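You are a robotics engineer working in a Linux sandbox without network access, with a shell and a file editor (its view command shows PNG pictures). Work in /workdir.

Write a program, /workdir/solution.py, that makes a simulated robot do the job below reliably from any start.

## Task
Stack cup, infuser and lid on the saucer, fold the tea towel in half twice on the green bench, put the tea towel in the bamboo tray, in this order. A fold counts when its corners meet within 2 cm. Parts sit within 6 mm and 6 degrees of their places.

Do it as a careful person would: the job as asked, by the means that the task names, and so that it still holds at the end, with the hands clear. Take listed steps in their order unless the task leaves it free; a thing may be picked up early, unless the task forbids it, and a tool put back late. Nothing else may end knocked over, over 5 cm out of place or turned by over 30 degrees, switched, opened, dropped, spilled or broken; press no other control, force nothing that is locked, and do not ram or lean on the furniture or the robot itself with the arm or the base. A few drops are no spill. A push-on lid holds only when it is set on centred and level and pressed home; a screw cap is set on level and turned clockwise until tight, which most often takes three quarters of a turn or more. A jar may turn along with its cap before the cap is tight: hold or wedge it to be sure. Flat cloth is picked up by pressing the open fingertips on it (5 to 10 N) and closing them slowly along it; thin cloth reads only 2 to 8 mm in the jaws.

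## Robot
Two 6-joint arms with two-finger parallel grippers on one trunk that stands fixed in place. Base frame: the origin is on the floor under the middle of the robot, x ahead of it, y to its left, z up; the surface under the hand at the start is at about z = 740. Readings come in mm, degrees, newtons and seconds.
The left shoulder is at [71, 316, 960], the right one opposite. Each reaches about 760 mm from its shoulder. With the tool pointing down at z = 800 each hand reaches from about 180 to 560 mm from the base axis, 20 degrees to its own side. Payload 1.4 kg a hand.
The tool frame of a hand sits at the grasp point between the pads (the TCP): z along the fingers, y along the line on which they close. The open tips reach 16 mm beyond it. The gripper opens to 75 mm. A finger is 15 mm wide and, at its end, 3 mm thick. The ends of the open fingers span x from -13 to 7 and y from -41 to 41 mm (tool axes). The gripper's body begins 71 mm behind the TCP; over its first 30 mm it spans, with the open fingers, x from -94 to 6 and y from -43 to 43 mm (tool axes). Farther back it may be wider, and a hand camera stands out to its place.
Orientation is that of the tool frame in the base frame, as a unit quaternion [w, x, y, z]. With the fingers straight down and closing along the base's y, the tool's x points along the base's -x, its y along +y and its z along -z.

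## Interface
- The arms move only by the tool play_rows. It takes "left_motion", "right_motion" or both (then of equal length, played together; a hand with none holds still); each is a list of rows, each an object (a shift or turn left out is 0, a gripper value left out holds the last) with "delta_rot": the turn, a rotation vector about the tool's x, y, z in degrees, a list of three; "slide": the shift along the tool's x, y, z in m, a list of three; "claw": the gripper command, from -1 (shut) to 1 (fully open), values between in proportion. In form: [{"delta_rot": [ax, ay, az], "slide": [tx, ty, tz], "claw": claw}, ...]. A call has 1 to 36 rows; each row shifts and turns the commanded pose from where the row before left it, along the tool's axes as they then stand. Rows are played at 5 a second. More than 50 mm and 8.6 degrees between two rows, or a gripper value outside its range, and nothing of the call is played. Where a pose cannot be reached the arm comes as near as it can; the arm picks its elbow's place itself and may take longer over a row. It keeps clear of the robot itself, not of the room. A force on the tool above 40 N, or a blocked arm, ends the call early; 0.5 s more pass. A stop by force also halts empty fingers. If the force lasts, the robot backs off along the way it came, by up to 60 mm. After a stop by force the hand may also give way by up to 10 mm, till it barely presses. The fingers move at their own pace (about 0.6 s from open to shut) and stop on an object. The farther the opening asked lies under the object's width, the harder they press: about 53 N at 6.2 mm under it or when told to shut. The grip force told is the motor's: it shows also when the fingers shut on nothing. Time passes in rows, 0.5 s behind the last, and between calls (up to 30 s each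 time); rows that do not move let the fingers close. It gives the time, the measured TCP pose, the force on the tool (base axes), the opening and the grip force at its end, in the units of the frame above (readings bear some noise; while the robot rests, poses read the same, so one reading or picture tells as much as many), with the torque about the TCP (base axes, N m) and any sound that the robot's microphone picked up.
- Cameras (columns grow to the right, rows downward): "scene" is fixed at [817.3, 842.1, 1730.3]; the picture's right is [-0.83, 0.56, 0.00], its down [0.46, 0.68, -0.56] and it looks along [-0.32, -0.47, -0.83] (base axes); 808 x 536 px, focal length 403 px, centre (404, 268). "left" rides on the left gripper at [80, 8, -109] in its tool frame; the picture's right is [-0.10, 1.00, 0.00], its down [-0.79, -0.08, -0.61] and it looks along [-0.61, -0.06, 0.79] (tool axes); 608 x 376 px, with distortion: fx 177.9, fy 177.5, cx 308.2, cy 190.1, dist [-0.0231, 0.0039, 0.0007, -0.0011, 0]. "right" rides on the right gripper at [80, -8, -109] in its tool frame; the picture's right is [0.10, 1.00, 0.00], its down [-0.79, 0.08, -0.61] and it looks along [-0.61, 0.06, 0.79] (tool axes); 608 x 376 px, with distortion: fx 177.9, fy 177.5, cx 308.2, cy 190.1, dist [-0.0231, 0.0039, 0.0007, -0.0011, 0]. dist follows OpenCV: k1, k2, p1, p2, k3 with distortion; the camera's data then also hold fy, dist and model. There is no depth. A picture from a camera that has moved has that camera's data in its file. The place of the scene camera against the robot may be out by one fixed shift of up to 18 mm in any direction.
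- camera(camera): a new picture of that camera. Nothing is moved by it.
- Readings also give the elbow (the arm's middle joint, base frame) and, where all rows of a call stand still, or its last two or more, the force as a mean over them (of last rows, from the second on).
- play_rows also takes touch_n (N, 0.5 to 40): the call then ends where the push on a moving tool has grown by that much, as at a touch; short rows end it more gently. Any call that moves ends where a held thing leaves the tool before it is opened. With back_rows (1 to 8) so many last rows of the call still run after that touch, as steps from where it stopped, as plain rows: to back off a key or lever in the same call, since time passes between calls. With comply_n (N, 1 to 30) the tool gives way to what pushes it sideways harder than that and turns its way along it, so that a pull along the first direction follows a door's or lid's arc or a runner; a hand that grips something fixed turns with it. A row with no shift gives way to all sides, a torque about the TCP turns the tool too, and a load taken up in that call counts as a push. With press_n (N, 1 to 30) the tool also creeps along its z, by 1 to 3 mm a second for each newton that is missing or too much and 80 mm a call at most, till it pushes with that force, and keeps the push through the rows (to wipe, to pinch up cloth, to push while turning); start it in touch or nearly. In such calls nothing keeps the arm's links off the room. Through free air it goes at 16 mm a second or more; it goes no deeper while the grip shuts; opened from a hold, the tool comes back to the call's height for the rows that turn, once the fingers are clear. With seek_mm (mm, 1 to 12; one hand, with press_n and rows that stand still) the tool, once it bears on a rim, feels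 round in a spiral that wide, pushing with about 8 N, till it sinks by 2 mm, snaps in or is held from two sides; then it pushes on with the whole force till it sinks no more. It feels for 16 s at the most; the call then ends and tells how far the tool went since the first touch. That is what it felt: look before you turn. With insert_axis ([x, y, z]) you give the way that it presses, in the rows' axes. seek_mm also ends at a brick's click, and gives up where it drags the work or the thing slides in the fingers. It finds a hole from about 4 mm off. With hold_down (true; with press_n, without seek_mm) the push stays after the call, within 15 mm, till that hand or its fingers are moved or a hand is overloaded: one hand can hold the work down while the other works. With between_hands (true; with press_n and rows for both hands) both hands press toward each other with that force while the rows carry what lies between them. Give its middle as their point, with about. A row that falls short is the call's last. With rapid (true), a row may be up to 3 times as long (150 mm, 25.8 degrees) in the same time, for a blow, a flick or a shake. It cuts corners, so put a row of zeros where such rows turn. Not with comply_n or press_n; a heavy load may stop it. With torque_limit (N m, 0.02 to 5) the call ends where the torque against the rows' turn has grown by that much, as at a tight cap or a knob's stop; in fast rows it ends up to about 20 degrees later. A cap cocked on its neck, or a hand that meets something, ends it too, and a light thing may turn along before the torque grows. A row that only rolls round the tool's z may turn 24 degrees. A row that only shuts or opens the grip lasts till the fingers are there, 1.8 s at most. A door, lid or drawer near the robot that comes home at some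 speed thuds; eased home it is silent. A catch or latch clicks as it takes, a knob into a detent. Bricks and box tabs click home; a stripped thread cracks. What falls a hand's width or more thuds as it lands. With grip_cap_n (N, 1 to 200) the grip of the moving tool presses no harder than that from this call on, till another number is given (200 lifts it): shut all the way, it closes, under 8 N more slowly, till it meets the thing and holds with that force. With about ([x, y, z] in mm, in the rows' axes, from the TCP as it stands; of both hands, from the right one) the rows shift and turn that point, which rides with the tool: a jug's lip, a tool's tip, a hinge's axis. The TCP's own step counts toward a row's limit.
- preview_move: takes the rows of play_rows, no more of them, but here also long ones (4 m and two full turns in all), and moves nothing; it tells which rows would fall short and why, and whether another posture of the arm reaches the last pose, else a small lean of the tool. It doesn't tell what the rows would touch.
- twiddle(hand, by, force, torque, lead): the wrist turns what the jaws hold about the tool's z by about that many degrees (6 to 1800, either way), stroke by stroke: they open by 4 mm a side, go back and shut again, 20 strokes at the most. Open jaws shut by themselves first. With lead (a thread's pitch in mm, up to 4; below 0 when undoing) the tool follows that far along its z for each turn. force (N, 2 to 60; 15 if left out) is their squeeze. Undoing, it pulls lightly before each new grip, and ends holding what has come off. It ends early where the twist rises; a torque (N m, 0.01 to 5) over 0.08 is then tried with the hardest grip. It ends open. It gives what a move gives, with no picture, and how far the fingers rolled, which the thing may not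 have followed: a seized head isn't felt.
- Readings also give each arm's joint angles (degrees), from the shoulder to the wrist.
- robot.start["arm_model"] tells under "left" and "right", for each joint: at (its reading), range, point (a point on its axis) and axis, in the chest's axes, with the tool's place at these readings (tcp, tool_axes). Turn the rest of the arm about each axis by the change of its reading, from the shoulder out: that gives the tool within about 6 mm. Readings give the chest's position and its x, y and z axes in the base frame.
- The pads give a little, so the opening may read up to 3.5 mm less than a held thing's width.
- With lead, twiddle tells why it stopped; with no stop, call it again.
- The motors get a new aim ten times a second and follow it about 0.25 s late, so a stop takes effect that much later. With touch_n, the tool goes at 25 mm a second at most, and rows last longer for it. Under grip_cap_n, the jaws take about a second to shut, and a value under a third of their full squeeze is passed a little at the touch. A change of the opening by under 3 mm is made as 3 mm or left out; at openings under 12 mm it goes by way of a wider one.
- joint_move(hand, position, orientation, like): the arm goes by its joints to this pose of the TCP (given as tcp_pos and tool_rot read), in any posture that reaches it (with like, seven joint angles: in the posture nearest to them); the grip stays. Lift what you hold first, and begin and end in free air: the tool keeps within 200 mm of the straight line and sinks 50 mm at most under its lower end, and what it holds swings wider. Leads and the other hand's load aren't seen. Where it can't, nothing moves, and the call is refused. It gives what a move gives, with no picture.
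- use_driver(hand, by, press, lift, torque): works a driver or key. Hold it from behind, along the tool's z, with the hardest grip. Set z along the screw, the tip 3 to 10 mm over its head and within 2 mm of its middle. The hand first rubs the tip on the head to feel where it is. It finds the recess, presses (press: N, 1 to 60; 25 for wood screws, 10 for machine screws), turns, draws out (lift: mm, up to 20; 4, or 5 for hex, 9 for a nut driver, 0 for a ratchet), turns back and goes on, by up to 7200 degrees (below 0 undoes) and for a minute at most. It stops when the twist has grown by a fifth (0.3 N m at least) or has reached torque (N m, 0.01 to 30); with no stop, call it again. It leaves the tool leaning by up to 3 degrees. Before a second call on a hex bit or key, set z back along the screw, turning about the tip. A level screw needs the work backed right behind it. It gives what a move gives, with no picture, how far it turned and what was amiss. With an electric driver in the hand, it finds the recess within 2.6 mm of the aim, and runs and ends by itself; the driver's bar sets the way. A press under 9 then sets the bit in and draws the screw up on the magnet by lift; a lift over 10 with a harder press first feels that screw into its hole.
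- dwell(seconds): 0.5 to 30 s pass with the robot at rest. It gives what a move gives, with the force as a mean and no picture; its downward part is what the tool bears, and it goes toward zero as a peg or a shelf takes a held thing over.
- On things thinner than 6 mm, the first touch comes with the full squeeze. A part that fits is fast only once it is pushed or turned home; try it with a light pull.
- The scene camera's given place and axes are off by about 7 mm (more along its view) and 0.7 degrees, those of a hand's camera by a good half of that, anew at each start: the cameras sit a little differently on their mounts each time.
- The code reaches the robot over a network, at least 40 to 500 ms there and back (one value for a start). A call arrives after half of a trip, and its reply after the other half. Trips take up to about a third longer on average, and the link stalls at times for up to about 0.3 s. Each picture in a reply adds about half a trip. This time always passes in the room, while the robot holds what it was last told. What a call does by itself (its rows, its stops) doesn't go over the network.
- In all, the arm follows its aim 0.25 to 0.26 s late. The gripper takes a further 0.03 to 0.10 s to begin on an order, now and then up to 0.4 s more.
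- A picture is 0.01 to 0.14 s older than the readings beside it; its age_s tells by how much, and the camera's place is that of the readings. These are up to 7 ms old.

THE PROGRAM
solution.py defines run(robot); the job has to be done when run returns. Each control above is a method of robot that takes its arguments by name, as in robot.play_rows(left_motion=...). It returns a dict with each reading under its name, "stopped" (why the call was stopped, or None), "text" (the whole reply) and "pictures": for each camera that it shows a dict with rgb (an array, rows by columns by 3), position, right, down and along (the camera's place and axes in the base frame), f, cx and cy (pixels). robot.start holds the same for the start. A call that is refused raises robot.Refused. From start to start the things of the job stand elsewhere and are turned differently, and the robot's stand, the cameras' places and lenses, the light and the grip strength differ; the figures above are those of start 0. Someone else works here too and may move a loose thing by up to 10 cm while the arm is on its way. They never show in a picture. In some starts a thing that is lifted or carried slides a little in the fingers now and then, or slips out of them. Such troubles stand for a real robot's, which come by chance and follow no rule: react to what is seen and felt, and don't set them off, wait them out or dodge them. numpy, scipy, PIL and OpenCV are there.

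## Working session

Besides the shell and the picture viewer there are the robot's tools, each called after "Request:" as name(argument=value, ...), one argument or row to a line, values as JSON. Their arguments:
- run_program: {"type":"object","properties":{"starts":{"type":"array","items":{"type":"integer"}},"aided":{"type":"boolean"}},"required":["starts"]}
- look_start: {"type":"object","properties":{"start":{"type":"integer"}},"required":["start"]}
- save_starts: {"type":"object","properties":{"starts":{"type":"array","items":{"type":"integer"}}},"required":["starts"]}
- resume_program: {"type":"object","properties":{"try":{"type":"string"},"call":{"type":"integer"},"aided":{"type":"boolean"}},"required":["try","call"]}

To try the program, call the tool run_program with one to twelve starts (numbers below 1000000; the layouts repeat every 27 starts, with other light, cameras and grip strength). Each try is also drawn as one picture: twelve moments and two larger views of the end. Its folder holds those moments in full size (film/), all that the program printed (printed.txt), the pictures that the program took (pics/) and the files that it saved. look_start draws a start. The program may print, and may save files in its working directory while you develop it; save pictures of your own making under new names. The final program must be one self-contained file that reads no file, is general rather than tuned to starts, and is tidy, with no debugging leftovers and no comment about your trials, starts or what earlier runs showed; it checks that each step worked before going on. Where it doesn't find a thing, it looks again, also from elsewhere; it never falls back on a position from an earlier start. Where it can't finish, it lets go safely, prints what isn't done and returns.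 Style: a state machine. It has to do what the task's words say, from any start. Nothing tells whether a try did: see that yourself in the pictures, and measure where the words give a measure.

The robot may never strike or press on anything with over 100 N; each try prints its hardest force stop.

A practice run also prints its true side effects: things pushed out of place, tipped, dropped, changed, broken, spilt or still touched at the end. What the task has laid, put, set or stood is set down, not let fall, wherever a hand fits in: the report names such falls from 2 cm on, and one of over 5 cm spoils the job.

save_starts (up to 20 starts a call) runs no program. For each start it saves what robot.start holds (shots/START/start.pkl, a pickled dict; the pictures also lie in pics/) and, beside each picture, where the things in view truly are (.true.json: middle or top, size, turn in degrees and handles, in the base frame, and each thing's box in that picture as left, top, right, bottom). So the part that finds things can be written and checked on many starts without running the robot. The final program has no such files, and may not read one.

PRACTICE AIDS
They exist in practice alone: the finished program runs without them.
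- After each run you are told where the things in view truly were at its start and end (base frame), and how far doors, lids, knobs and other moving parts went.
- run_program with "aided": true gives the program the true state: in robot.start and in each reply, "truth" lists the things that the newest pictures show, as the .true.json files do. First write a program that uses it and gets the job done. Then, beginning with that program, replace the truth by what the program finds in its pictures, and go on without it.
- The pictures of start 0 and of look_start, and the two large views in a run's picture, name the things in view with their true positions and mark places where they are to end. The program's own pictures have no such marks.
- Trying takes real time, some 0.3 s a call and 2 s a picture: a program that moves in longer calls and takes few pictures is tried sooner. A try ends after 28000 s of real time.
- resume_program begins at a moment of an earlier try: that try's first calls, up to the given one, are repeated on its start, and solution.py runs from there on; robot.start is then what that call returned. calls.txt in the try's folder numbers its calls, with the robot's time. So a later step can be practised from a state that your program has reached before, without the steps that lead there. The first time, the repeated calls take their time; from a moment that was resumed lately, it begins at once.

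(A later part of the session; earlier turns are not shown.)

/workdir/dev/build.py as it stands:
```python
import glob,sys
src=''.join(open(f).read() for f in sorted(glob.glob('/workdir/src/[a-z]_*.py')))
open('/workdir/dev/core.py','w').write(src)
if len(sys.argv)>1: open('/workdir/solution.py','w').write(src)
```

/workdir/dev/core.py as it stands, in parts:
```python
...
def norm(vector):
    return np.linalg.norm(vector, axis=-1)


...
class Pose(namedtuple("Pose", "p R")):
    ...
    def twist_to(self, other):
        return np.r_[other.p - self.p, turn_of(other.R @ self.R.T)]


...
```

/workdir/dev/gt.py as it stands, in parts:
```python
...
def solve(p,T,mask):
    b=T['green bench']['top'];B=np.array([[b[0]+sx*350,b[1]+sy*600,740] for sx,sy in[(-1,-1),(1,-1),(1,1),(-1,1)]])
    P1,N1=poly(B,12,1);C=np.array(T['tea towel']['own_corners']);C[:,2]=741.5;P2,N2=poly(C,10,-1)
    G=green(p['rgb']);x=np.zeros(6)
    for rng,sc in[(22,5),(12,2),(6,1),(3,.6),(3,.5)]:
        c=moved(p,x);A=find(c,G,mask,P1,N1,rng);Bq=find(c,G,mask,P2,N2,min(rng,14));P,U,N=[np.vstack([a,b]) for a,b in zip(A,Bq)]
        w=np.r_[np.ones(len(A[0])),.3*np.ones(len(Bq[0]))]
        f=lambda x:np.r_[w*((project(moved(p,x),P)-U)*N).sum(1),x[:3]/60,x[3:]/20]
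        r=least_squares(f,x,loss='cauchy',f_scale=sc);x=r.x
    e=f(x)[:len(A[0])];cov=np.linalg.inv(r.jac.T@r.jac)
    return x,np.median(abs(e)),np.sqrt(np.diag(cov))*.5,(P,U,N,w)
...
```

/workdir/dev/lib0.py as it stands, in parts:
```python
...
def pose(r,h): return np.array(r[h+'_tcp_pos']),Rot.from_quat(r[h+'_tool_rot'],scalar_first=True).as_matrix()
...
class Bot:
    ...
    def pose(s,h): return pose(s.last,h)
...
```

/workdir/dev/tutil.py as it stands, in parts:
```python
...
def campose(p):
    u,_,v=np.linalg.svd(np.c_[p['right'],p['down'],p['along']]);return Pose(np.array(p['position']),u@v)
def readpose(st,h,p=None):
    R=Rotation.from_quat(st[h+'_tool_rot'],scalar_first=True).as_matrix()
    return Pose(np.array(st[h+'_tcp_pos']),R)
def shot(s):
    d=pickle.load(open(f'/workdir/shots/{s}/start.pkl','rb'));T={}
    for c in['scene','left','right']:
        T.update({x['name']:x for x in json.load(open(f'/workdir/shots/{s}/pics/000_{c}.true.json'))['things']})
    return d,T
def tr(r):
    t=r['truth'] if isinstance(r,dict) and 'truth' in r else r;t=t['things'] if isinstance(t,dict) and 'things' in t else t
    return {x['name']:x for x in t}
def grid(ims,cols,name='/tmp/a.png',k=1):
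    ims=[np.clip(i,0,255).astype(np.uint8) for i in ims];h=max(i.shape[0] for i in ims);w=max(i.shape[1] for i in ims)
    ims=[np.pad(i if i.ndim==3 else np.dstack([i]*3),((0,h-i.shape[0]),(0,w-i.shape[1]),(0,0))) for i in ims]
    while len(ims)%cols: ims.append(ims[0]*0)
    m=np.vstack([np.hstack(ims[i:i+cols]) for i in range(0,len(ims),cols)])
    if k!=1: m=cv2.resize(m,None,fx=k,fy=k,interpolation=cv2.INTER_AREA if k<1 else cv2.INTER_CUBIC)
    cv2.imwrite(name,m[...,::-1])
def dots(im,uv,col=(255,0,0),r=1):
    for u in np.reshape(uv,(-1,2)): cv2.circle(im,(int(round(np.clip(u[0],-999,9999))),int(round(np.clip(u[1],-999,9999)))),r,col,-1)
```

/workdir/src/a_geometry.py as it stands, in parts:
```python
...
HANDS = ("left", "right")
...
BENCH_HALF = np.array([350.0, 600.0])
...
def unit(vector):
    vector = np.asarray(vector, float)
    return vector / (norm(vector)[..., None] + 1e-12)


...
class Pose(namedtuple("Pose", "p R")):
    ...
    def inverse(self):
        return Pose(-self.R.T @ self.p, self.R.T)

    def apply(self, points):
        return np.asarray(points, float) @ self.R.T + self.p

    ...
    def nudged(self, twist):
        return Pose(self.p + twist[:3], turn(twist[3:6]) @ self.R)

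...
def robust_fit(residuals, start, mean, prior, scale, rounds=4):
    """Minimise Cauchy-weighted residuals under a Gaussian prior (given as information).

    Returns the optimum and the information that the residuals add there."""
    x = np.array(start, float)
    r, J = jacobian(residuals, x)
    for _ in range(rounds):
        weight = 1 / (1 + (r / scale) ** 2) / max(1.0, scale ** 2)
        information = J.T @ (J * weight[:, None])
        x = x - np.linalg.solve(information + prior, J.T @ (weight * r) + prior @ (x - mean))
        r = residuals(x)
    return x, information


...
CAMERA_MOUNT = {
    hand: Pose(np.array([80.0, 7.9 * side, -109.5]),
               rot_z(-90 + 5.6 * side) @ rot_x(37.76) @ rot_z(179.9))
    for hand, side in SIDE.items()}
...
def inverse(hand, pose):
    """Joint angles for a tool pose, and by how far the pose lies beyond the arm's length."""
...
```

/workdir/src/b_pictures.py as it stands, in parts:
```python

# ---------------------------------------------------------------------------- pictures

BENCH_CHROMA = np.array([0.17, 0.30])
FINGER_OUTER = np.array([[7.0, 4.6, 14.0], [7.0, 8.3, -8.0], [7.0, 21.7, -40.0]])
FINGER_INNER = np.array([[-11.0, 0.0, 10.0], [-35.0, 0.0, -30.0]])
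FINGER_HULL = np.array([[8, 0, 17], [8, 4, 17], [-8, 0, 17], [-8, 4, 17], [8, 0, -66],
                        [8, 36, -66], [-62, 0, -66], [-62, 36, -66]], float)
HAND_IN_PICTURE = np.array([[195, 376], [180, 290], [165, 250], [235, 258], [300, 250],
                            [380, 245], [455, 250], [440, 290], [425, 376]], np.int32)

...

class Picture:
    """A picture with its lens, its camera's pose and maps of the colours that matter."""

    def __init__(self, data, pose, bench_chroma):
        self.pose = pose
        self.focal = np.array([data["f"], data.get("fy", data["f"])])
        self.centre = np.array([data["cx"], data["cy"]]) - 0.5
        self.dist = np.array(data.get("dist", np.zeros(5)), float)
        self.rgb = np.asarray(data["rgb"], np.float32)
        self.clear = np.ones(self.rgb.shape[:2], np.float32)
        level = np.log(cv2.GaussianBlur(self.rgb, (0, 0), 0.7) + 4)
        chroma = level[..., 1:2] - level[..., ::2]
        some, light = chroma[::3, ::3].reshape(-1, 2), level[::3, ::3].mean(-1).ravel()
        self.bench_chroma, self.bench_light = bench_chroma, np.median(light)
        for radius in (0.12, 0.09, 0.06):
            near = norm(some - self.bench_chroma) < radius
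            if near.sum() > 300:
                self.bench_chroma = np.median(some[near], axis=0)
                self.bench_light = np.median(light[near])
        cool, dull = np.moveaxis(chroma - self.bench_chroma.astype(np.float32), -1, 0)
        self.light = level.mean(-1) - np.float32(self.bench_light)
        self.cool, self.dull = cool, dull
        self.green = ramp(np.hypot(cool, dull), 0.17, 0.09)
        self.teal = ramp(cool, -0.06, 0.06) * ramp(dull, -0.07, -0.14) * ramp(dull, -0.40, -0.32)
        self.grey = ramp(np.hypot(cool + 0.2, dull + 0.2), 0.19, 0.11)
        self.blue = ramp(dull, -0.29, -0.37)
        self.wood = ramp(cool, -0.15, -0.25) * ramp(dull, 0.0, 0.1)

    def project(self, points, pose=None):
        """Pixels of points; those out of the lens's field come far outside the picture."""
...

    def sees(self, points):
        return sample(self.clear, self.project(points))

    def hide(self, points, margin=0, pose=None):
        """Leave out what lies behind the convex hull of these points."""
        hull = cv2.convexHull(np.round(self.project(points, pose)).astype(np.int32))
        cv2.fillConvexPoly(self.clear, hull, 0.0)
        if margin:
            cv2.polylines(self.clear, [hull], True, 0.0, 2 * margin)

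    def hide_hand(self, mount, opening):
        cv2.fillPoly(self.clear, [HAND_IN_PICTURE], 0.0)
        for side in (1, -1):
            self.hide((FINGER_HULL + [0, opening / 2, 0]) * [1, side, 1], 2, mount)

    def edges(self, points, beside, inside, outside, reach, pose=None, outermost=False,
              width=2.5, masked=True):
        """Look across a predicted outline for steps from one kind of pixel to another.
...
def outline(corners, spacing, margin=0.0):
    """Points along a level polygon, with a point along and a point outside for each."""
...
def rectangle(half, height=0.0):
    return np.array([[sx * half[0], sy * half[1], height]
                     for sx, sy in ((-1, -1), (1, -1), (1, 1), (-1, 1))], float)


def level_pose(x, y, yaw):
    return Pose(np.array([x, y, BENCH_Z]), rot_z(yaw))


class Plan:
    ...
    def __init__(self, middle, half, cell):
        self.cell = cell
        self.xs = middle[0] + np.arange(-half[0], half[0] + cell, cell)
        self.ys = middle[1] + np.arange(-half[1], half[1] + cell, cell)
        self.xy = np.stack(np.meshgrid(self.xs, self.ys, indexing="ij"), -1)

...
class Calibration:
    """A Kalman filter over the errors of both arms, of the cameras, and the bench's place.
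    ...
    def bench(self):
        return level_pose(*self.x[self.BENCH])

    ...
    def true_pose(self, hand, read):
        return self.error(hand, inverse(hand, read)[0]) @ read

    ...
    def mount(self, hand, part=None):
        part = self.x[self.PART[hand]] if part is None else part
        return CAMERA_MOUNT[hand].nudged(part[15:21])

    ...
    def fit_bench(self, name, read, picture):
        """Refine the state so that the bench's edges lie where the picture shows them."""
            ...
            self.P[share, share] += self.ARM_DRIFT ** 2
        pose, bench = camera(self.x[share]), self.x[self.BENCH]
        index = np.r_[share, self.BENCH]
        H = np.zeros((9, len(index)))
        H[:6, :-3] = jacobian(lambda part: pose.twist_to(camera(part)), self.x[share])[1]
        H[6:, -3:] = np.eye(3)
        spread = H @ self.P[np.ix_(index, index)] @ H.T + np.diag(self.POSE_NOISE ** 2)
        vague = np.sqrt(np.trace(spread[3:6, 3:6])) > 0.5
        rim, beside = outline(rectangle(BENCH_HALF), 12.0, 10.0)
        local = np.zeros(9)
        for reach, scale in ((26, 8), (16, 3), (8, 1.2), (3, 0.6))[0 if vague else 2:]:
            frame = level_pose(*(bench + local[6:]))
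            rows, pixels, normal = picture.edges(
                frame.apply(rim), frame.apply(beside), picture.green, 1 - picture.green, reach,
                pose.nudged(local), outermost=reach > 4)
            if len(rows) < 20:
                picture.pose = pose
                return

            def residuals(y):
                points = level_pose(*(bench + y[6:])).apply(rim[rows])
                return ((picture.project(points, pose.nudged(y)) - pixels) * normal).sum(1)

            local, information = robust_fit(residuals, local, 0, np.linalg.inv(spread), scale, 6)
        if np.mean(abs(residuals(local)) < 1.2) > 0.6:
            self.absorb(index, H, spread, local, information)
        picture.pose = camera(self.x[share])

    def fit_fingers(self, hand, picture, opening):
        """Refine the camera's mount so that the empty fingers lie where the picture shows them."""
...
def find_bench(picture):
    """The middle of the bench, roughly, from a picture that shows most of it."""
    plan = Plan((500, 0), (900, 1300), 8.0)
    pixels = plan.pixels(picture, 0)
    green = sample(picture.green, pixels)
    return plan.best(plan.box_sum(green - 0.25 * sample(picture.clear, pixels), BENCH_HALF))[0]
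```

View /tmp/a.png

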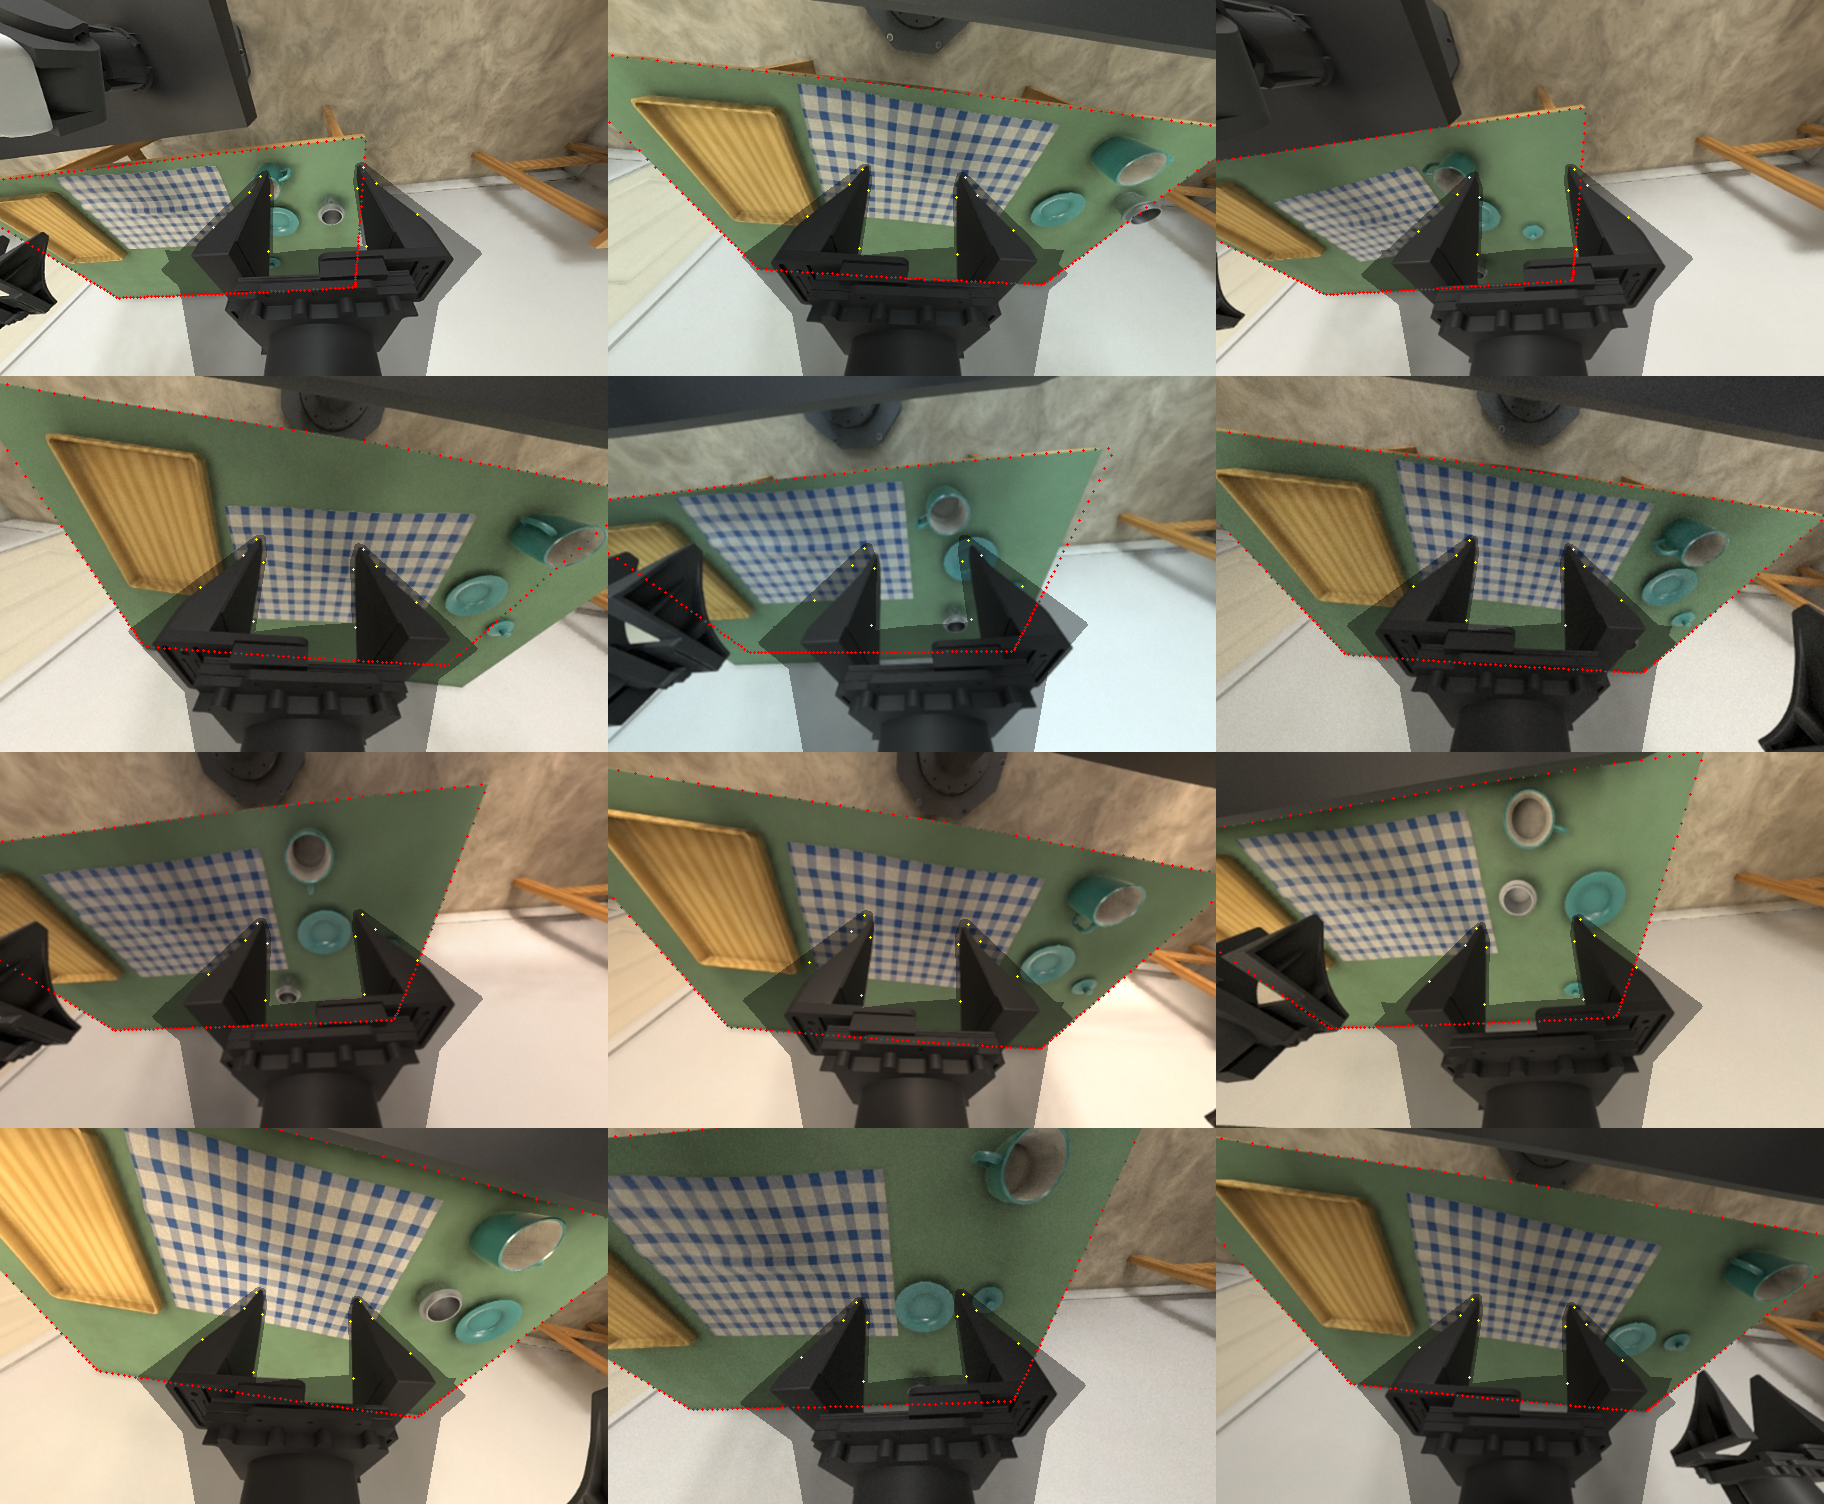

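```bash
cd /workdir/src; python3 - <<'E'
s=open('b_pictures.py').read()
s=s.replace("[[7.0, 4.6, 14.0], [7.0, 8.3, -8.0], [7.0, 21.7, -40.0]]","[[5.5, 4.6, 12.9], [5.5, 8.3, -9.1], [5.5, 21.7, -41.1]]").replace("[[-11.0, 0.0, 10.0], [-35.0, 0.0, -30.0]]","[[-12.5, 0.0, 8.9], [-36.5, 0.0, -31.1]]")
s=s.replace("""FINGER_HULL = np.array([[8, 0, 17], [8, 4, 17], [-8, 0, 17], [-8, 4, 17], [8, 0, -66],
                        [8, 36, -66], [-62, 0, -66], [-62, 36, -66]], float)
HAND_IN_PICTURE = np.array([[195, 376], [180, 290], [165, 250], [235, 258], [300, 250],
                            [380, 245], [455, 250], [440, 290], [425, 376]], np.int32)""",
"""FINGER_HULL = np.array([[6, 0, 16], [6, 4, 16], [-9, 0, 16], [6, 0, -64], [6, 30, -60],
                        [-58, 0, -64], [-58, 30, -64]], float)
HAND_IN_PICTURE = np.array([[225, 376], [190, 325], [180, 275], [240, 254], [380, 254],
                            [440, 275], [430, 325], [395, 376]], np.int32)""")
s=s.replace('''    def sees(self, points):''','''    def rays(self, pixels):
        """Unit directions of pixels, in the camera's axes."""
        bent = (np.asarray(pixels, float) - self.centre) / self.focal
        flat = cv2.undistortPoints(bent[:, None], np.eye(3), self.dist)[:, 0]
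        return unit(np.c_[flat, np.ones(len(flat))])

    def bench_border(self):
        """Rays of the pixels at which the outline of all that is green ends in plain view."""
        green = (cv2.GaussianBlur(self.green * self.clear, (0, 0), 1.0) > 0.5).astype(np.uint8)
        count, labels, stats, _ = cv2.connectedComponentsWithStats(green)
        large = stats[:, cv2.CC_STAT_AREA] > 0.04 * green.sum()
        large[0] = False
        contours = cv2.findContours(large[labels].astype(np.uint8), cv2.RETR_EXTERNAL,
                                    cv2.CHAIN_APPROX_NONE)[0]
        if not contours:
            return np.zeros((0, 3))
        pixels = np.vstack(contours)[::3, 0]
        rays = self.rays(pixels)
        flat = (rays[:, :2] / rays[:, 2:] * self.focal).astype(np.float32)
        hull = cv2.convexHull(flat)
        outermost = np.array([cv2.pointPolygonTest(hull, p, True) < 3 for p in flat.tolist()])
        inner = cv2.erode(self.clear, np.ones((7, 7)), borderValue=0)
        return rays[outermost & (inner[pixels[:, 1], pixels[:, 0]] > 0)]

    def sees(self, points):''')
old=s[s.index("        vague = "):s.index("            frame = level_pose(*(bench + local")]
s=s.replace(old,'''        rim, beside = outline(rectangle(BENCH_HALF), 12.0, 10.0)
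        local = np.zeros(9)
        if np.sqrt(np.trace(spread[3:6, 3:6])) > 0.5:
            rays = picture.bench_border()

            def beyond(y):
                view = pose.nudged(y)
                corners = view.inverse().apply(
                    level_pose(*(bench + y[6:])).apply(rectangle(BENCH_HALF)))
                planes = unit(np.cross(corners, np.roll(corners, -1, axis=0)))
                return (rays @ planes.T).max(1) * picture.focal[0]

            for scale in (20, 10, 5, 2, 1):
                local = robust_fit(beyond, local, 0, np.linalg.inv(spread), scale)[0]
        for reach, scale in ((8, 1.2), (3, 0.6)):
''')
s=s.replace("max(1.0, scale ** 2)","max(1.0, scale)")
open('b_pictures.py','w').write(s)
s=open('a_geometry.py').read()
s=s.replace("max(1.0, scale ** 2)","max(1.0, scale)")
open('a_geometry.py','w').write(s)
E
cd ../dev; python3 build.py; cat > /tmp/v.py <<'E'
import sys;sys.path.insert(0,'/workdir/dev')
from tutil import *
M={h:[] for h in HANDS};E=[];ims=[];t0=time.time()
def qual(C,p):
    rim,b=outline(rectangle(BENCH_HALF),12,10);r,px,n=p.edges(C.bench.apply(rim),C.bench.apply(b),p.green,1-p.green,14,outermost=True);e=((p.project(C.bench.apply(rim[r]))-px)*n).sum(1)
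    return f'{(abs(e)<1.5).sum()}/{len(e)}/{int((p.sees(C.bench.apply(rim))>.5).sum())}',(abs(e)<1.5).sum()/(p.sees(C.bench.apply(rim))>.5).sum()
Q=[]
for s in range(40):
    d,T=shot(s);sc=Picture(d['pictures']['scene'],campose(d['pictures']['scene']),BENCH_CHROMA);b=find_bench(sc);C=Calibration(b)
    C.fit_bench('scene',sc.pose,sc);e0=C.x[48:51]-np.r_[T['green bench']['top'][:2],0];err=[qual(C,sc)]
    im=sc.rgb.copy();dots(im,sc.project(C.bench.apply(outline(rectangle(BENCH_HALF),20)[0])));Q.append((err[-1][1],cv2.resize(im,(608,376))))
    for h in HANDS:
        rd=readpose(d,h);p=Picture(d['pictures'][h],rd@CAMERA_MOUNT[h],BENCH_CHROMA);C.fit_fingers(h,p,d[h+'_width']);M[h].append(C.x[C.PART[h]][15:21]);p.hide_hand(C.mount(h),75);x0=C.x.copy();C.fit_bench(h,rd,p)
        err.append(qual(C,p))
        im=p.rgb*(.6+.4*p.clear[...,None]);dots(im,p.project(C.bench.apply(outline(rectangle(BENCH_HALF),20)[0])));Q.append((err[-1][1],im))
    print(s,e0,C.x[48:51]-np.r_[T['green bench']['top'][:2],0],*[e[0] for e in err])
print(time.time()-t0)
for h in HANDS: print(h,np.median(M[h],0),np.std(M[h],0),(abs(np.array(M[h])).max(1)>0).sum())
Q.sort(key=lambda q:q[0]);print([round(q[0],2) for q in Q[:12]]);grid([q[1] for q in Q[:6]],3)
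E
python3 /tmp/v.py
```

```text
0 [11.68 -0.74  0.19] [5.66 0.64 0.18] 283/294/310 156/158/174 171/177/191
1 [-3.56  2.44 -0.22] [-3.99 -8.26 -0.26] 261/271/310 94/97/115 114/119/126
2 [ 5.05  0.76 -0.07] [ 2.19  3.35 -0.17] 281/299/310 140/145/175 175/176/184
3 [11.27 14.43 -0.56] [ 6.41  8.23 -0.45] 237/240/261 0/12/131 182/182/187
4 [ 2.24  3.79 -0.41] [-2.33  2.22 -0.04] 241/250/273 139/141/153 183/183/193
5 [-3.35 -3.9   0.05] [ 3.57 -0.53 -0.05] 259/277/310 153/154/159 183/184/195
6 [-6.83 -8.07 -0.14] [-0.9  -2.11 -0.08] 270/290/310 138/142/154 182/182/188
7 [ 5.45 -6.27  0.23] [-5.16 -1.69 -0.04] 265/277/310 137/138/150 179/180/188
8 [-1.57  8.78 -0.09] [-2.47  2.08 -0.1 ] 260/292/310 82/82/84 129/129/136
9 [27.21  2.69  0.25] [19.96 -6.97  0.24] 260/280/310 77/83/117 140/140/149
10 [-4.63 -7.09 -0.19] [-2.23 -0.46  0.01] 282/304/310 138/138/159 191/193/200
11 [-3.66 -2.94  0.09] [-1.35 -5.45 -0.02] 248/268/290 110/113/147 132/137/143
12 [-10.47   0.39   0.03] [-10.33   4.16   0.07] 231/238/254 114/114/120 166/168/194
13 [-6.52  3.03  0.19] [-3.85  4.55  0.1 ] 234/236/254 130/133/139 185/185/191
14 [ 3.09 -4.    0.28] [-1.71  0.39  0.08] 269/280/310 69/71/169 185/186/198
15 [-0.02 -0.15  0.08] [ 9.7  -9.88  0.42] 149/211/301 102/102/129 154/155/164
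16 [ 2.95  8.74 -0.48] [-0.7   1.69 -0.36] 247/267/310 160/162/170 196/196/199
17 [-1.95 -4.45  0.01] [3.57 0.13 0.1 ] 258/259/310 144/146/161 168/169/176
18 [-7.98  1.59 -0.29] [-1.97  1.43 -0.1 ] 273/274/310 124/124/131 149/151/173
19 [0.21 6.67 0.09] [2.71 1.99 0.05] 253/255/293 152/152/154 174/174/180
20 [-4.06 -2.03 -0.43] [10.6  -7.49 -0.2 ] 192/203/310 83/85/117 148/150/159
21 [-14.13   1.69  -0.46] [-9.29  2.59 -0.48] 291/300/310 143/146/158 184/186/191
22 [3.1  7.39 0.01] [-11.01  -0.51  -0.39] 256/273/310 144/145/152 179/180/185
23 [-1.8   3.44  0.36] [-3.11  2.11  0.52] 233/242/258 147/147/148 163/165/177
24 [-3.73 -6.38  0.49] [1.25 0.79 0.47] 219/238/247 150/150/159 160/162/170
25 [ 9.98 -9.54 -0.15] [ 5.2  -4.25 -0.32] 208/217/243 123/124/162 184/184/191
26 [-2.24  5.98  0.3 ] [-3.35  2.08  0.16] 177/193/310 78/78/81 91/91/97
27 [ 0.22 -8.21  0.33] [0.99 0.66 0.34] 267/286/310 137/139/175 169/175/191
28 [-2.56  2.58  0.18] [-1.63 -9.19  0.01] 154/171/310 106/106/166 127/129/137
29 [-4.49 -7.38  0.07] [-1.2  -0.74  0.13] 166/194/310 143/160/151 172/173/180
30 [-6.38  1.86 -0.46] [-3.62  2.16 -0.42] 240/272/310 118/119/127 165/166/172
31 [ 0.75 -6.18  0.03] [-1.12  1.66  0.31] 182/189/310 116/117/130 86/88/89
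32 [4.8  1.22 0.03] [6.54 1.17 0.04] 257/268/310 150/151/153 189/190/198
33 [ 3.72  3.38 -0.35] [ 2.98  1.54 -0.3 ] 231/243/252 116/116/125 164/165/169
34 [-24.5    2.58  -0.63] [-15.26   1.61  -0.51] 153/185/310 138/149/179 184/187/193
35 [-8.92 -2.92  0.43] [-4.87 -1.44  0.25] 220/222/249 92/92/99 179/181/185
36 [ 2.75 -0.81  0.3 ] [ 7.87 -8.41  0.1 ] 159/164/310 106/106/122 112/117/122
37 [  3.22 -12.2    0.6 ] [ 0.49 -0.87  0.59] 285/290/310 155/156/157 196/197/205
38 [-9.88 -8.    0.05] [ -0.51 -10.56  -0.17] 264/284/294 85/85/89 150/151/166
39 [ 8.56 -3.4   0.11] [-3.4   2.29  0.01] 269/278/310 166/168/172 161/164/177
8.264584302902222
left [ 0.   -0.07  0.69  0.    0.04  0.  ] [2.73 2.03 2.8  0.09 0.08 0.07] 35
right [ 0.92 -0.11  0.04 -0.03  0.04  0.01] [2.99 1.98 2.87 0.09 0.08 0.08] 37
[np.float64(0.0), np.float64(0.41), np.float64(0.49), np.float64(0.5), np.float64(0.5), np.float64(0.51), np.float64(0.54), np.float64(0.57), np.float64(0.59), np.float64(0.62), np.float64(0.64), np.float64(0.66)]
```

View /tmp/a.png

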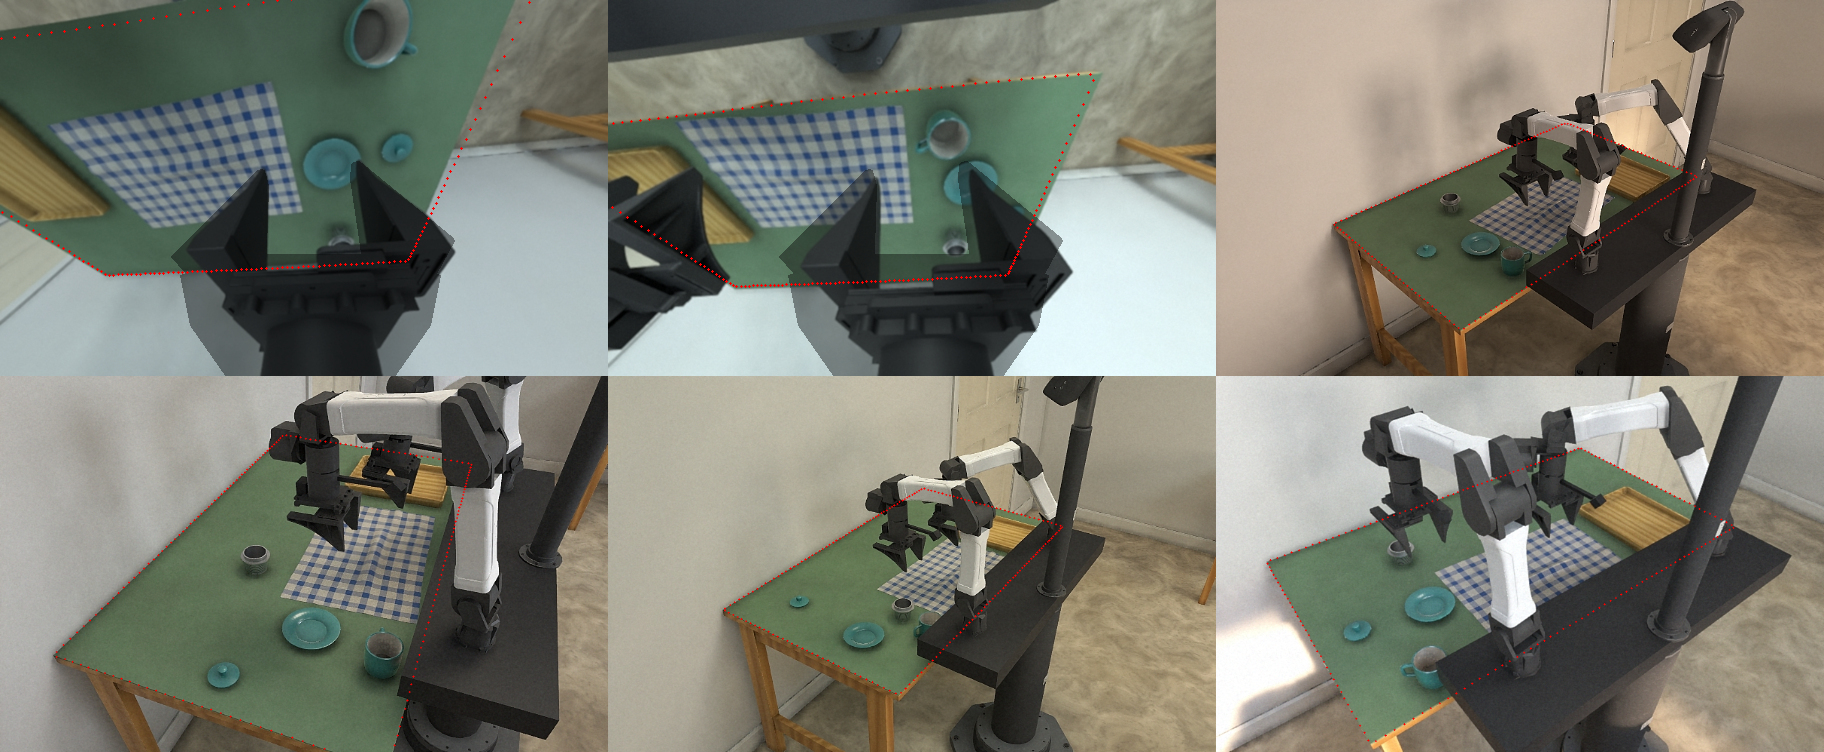

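```bash
cd /workdir/src; python3 - <<'E'
s=open('b_pictures.py').read()
s=s.replace("BENCH_CHROMA = np.array([0.17, 0.30])\n","BEAM = np.array([[x, y, z] for x in (-100, 165) for y in (-440, 440) for z in (810, 872)], float)\n")
s=s.replace('''class Picture:
''','''def greenest(chroma):
    """The greenest of the colours that fill a good part of a picture."""
    counts, cool, dull = np.histogram2d(*chroma.T, bins=80, range=[(-0.6, 1.0)] * 2)
    counts = cv2.boxFilter(counts, -1, (5, 5), normalize=False)
    peaks = (counts == cv2.dilate(counts, np.ones((7, 7)))) & (counts > 0.04 * len(chroma))
    rows, columns = np.nonzero(peaks | (counts == counts.max()))
    best = np.argmax(cool[rows] + dull[columns])
    return np.array([cool[rows[best]], dull[columns[best]]]) + 0.01


class Picture:
''')
s=s.replace("def __init__(self, data, pose, bench_chroma):","def __init__(self, data, pose, bench_chroma=None):")
s=s.replace("""        self.bench_chroma, self.bench_light = bench_chroma, np.median(light)
        for radius in (0.12, 0.09, 0.06):""","""        self.bench_chroma = greenest(some) if bench_chroma is None else bench_chroma
        self.bench_light = np.median(light)
        for radius in (0.09, 0.06):""")
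s=s.replace('''    def hide_hand(self''','''    def hide_beam(self):
        steps = np.linspace(0, 1, 12)[:, None, None]
        points = (BEAM[:, None, None] * steps + BEAM * (1 - steps)).reshape(-1, 3)
        local = self.pose.inverse().apply(points)
        ahead = points[local[:, 2] > 0.35 * norm(local)]
        if len(ahead) > 2:
            self.hide(ahead, 5)

    def hide_hand(self''')
open('b_pictures.py','w').write(s)
E
cd ../dev; python3 build.py; sed -i 's/,BENCH_CHROMA)/)/; s/;b=find_bench/;sc.hide_beam();b=find_bench/; s/p.hide_hand(C/p.hide_beam();p.hide_hand(C/; s/    print(s,e0/    if s in(3,9,14,15,29,34): print(s,e0/' /tmp/v.py; python3 /tmp/v.py
cat > /tmp/w.py <<'E'
import sys;sys.path.insert(0,'/workdir/dev')
from tutil import *
for run in ['004_start2','004_start24']:
    D=pickle.load(open(f'/workdir/runs/{run}/data.pkl','rb'));T=tr(D['start']);sc=[p for p in D['pics'] if p['cam']=='scene'][0]
    sc=Picture(sc,campose(sc));sc.hide_beam();C=Calibration(find_bench(sc));C.fit_bench('scene',sc.pose,sc);ch={};n=0
    for d in D['pics']:
        h=d['cam']
        if h=='scene': continue
        n+=1;t0=time.time()
        rd=readpose(d['state'],h);rd=Pose(rd.p,campose(d).R@CAMERA_MOUNT[h].R.T);before=C.true_pose(h,rd)
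        p=Picture(d,before@C.mount(h),ch.get(h));ch[h]=p.bench_chroma
        if C.P[C.PART[h][16],C.PART[h][16]]>.3: C.fit_fingers(h,p,75)
        p.hide_hand(C.mount(h),75);p.hide_beam();C.fit_bench(h,rd,p)
        if run=='004_start24' or n<8: print(h,d['tag'],before.twist_to(C.true_pose(h,rd)),rd.twist_to(C.true_pose(h,rd)),ch[h],round(time.time()-t0,2))
    print(C.x[:21],C.x[21:42],C.x[48:]-np.r_[T['green bench']['top'][:2],0])
E
python3 /tmp/w.py | awk 'NR<20 || NR%2==0'
```

```text
3 [11.27 14.43 -0.56] [ 2.99  5.91 -0.32] 237/240/261 109/109/119 182/182/186
9 [ 5.29  5.13 -0.14] [10.45 -5.43 -0.36] 200/204/224 77/83/116 96/96/111
14 [ 3.09 -4.    0.28] [-3.9   0.54  0.06] 269/280/310 124/126/169 184/185/198
15 [-0.08 -0.16  0.08] [ 9.68 -9.38  0.42] 148/162/211 102/102/129 94/95/110
29 [-4.4  -7.38  0.07] [-1.17 -0.74  0.13] 161/171/227 143/160/151 172/173/180
34 [-26.03   1.93  -0.66] [-15.76   1.51  -0.52] 141/171/221 138/149/179 184/187/193
9.339023351669312
left [ 0.21 -0.33  1.36  0.02  0.05  0.02] [2.81 2.16 2.85 0.1  0.08 0.08] 37
right [ 0.92 -0.11  0.04 -0.03  0.04  0.01] [2.99 1.98 2.87 0.09 0.08 0.08] 37
[np.float64(0.54), np.float64(0.64), np.float64(0.66), np.float64(0.69), np.float64(0.7), np.float64(0.71), np.float64(0.71), np.float64(0.72), np.float64(0.73), np.float64(0.73), np.float64(0.77), np.float64(0.77)]
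left cal [ 5.58 -0.91 -0.36  0.52 -1.92 -1.17] [ 5.6  -0.28 -1.46  0.94 -2.1  -1.16] [0.14 0.3 ] 0.05
left cal [ 0.32 -0.31 -0.39 -0.08  0.2   0.04] [ 6.48 -0.75  1.28  0.97 -1.66 -1.22] [0.15 0.3 ] 0.06
left cal [-0.77  1.74  0.57  0.15 -0.04 -0.12] [ 3.61  2.43  2.24  1.72 -1.19 -0.42] [0.16 0.3 ] 0.05
left cal [-0.14 -0.04 -0.09  0.02  0.04 -0.02] [ 4.62  2.17  1.91  1.49 -1.63 -0.59] [0.14 0.3 ] 0.04
left cal [-0.09 -0.35 -0.33  0.04 -0.03  0.03] [ 5.9   1.02 -0.19  1.04 -1.88 -1.2 ] [0.14 0.3 ] 0.04
left cal [-0.05  0.03  0.39 -0.02 -0.06 -0.03] [ 4.99  2.36  2.99  1.62 -1.48 -0.8 ] [0.14 0.29] 0.05
left cal [-0.25 -0.46  0.18 -0.08 -0.03 -0.07] [ 3.69  0.97  3.25  1.59 -0.96 -0.79] [0.16 0.3 ] 0.04
[ 0.38  0.23  0.07 -0.99  1.42 -0.8   0.04  0.02  0.48  0.99 -1.19 -1.66  0.94  0.11 -0.88 -2.02  1.84  1.3  -0.   -0.07 -0.12] [ 0.49  0.62 -0.13  0.47  1.3  -1.77  0.03  0.05  0.59  0.81  4.41  2.24 -0.71  0.04 -1.08  0.15  1.24 -4.37 -0.16 -0.07  0.38] [ 1.91 -0.1  -0.15]
left cal [-5.46  8.05 -5.73  2.69  1.74 -0.53] [-6.37  9.58 -7.35  3.23  1.87 -0.58] [0.17 0.28] 0.06
left cal [ 0.74 -0.12  1.67  0.47  0.33  0.39] [-4.2   8.12  0.2   3.18  1.74 -0.44] [0.18 0.28] 0.05
left cal [ 1.16 -0.25 -1.07 -0.08 -0.08 -0.23] [-3.87  7.03  1.01  2.79  1.92 -0.75] [0.17 0.28] 0.05
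left cal [ 0.44 -0.21  0.25  0.03 -0.06  0.14] [-0.82  9.02 -5.4   3.35  1.   -0.13] [0.17 0.28] 0.05
left cal [-0.07  0.78  0.01 -0.03 -0.13 -0.11] [-4.83  8.32 -4.34  3.01  1.9  -0.34] [0.17 0.28] 0.04
left cal [-0.09  0.14  0.41 -0.13  0.03  0.05] [ 0.13  7.95  2.27  2.86  1.32 -0.83] [0.18 0.28] 0.04
left cal [-1.17  0.47 -1.74  0.04  0.16  0.03] [-6.06  7.35 -7.58  2.83  2.63 -0.25] [0.18 0.28] 0.04
left cal [-0.72 -0.18 -0.69  0.02 -0.01 -0.03] [-2.94  9.1  -4.34  3.26  1.45 -0.58] [0.17 0.28] 0.05
left cal [ 0.05  0.58  0.3   0.05 -0.06  0.03] [-7.55  6.62 -4.15  2.48  2.8  -0.5 ] [0.18 0.28] 0.03
left cal [-0.36  0.34 -0.34  0.05  0.02 -0.02] [-3.32  9.76 -2.95  3.2   1.42 -0.65] [0.17 0.28] 0.04
left cal [ 0.41 -0.35 -0.    0.02 -0.09 -0.01] [-2.49  7.82  0.12  2.66  1.4  -0.89] [0.17 0.28] 0.05
left cal [ 0.2   0.18  0.   -0.01  0.04  0.02] [-0.   11.37 -4.95  3.69  0.67 -0.52] [0.17 0.28] 0.04
left cal [-0.38  0.11  0.04  0.02  0.03  0.01] [ 0.02 10.93 -5.44  3.64  0.59 -0.53] [0.18 0.28] 0.04
left cal [ 0.2   0.11 -0.18 -0.01  0.02  0.02] [-1.2   8.47  0.92  2.9   1.25 -0.89] [0.18 0.28] 0.04
left cal [ 0.33 -0.28  0.6  -0.04 -0.07 -0.03] [-5.53  8.35 -5.93  3.06  2.01 -0.23] [0.18 0.29] 0.04
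left cal [-0.08  0.01  0.19 -0.01  0.01  0.03] [-4.2   6.95 -0.7   2.48  1.56 -0.7 ] [0.17 0.28] 0.04
left cal [-0.28 -0.17 -0.04 -0.01  0.03 -0.02] [-2.13 11.02 -5.67  3.8   1.29 -0.47] [0.18 0.29] 0.04
right cal [ 0.15  1.   -0.44 -0.23 -0.45  0.26] [-2.44 11.71 -2.06  1.81 -4.88 -0.31] [0.16 0.32] 0.06
right cal [-0.22 -0.24  0.11  0.12  0.13 -0.01] [ 1.33  4.41  5.02 -0.23 -4.49 -0.94] [0.16 0.32] 0.05
right cal [-0.01 -0.39 -0.68 -0.08  0.06  0.07] [-7.37 13.64  8.48  3.17 -3.39 -0.92] [0.16 0.32] 0.05
right cal [-0.15  0.27 -0.12 -0.02  0.02  0.03] [-3.86 10.34  9.84  1.88 -4.15 -0.91] [0.16 0.32] 0.05
right cal [-0.16  0.17 -0.03 -0.    0.01  0.02] [-5.51 12.18  8.58  2.72 -3.72 -0.88] [0.16 0.32] 0.05
right cal [ 0.57  0.29 -0.18  0.06 -0.16  0.01] [ 0.53  3.98 -3.22 -0.21 -4.8  -0.17] [0.15 0.32] 0.05
right cal [-0.37 -0.09 -0.05 -0.03  0.03 -0.02] [ 0.19  5.91  4.04  0.52 -4.5  -0.75] [0.16 0.32] 0.04
right cal [-0.08 -0.3  -0.09 -0.03  0.01  0.05] [-4.11 11.28  1.38  1.83 -4.15 -0.54] [0.15 0.32] 0.04
right cal [-0.2  -0.05 -0.03  0.02  0.03  0.  ] [ 1.24  0.31  5.23 -0.55 -4.58 -0.65] [0.16 0.32] 0.04
right cal [-0.55 -0.14 -0.96 -0.01  0.11  0.02] [-0.89  6.25  4.73  0.4  -4.26 -0.83] [0.16 0.32] 0.04
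right cal [ 0.12 -0.55  0.48 -0.01 -0.06 -0.04] [-1.18  1.42 11.28  0.07 -4.15 -1.14] [0.16 0.32] 0.04
left infuser cup [-0.37 -0.16 -0.1  -0.02  0.02 -0.04] [ 1.29  2.71  1.55  1.06  2.69 -0.98] [0.17 0.28] 0.04
left saucer [ 0.07  0.09  0.12 -0.01 -0.03  0.01] [ 1.32  3.98  1.28  1.36  2.73 -0.93] [0.18 0.28] 0.03
left saucer [-0.01 -0.05  0.35 -0.01 -0.04 -0.01] [ 1.61  4.08 -8.72  1.81  3.04 -0.15] [0.17 0.28] 0.04
left cup lid [ 0.3   0.15  0.8   0.01 -0.1   0.02] [-2.78 -1.63 -6.13  0.5   3.8  -0.73] [0.18 0.28] 0.04
left cup lid [ 0.66  0.43  1.31  0.03 -0.17  0.02] [-0.35 -0.84 -9.96  0.68  3.71 -0.12] [0.18 0.27] 0.04
left steel infuser [-0.23 -0.09  0.07 -0.01 -0.01 -0.03] [-1.93  3.01 -5.27  1.69  3.29 -0.68] [0.18 0.28] 0.04
left steel infuser [-0.01 -0.1   0.15 -0.   -0.02 -0.02] [ 0.57  2.69 -9.32  1.81  3.28 -0.18] [0.18 0.27] 0.03
[ 0.11 -0.18 -0.88  3.26  0.9  -0.94  0.06  0.12  0.53  0.82 11.97 -1.51 -2.95  0.01 -0.43 -3.9  -0.48  3.93  0.17  0.04 -0.16] [  0.69  -0.38  -0.13  -3.83   1.59   1.19   0.05  -0.04   0.46   1.08 -15.62  -1.96   0.68   0.22  -0.25  -0.95  -1.56   0.01   0.11  -0.34   0.24] [1.25 0.48 0.12]
```

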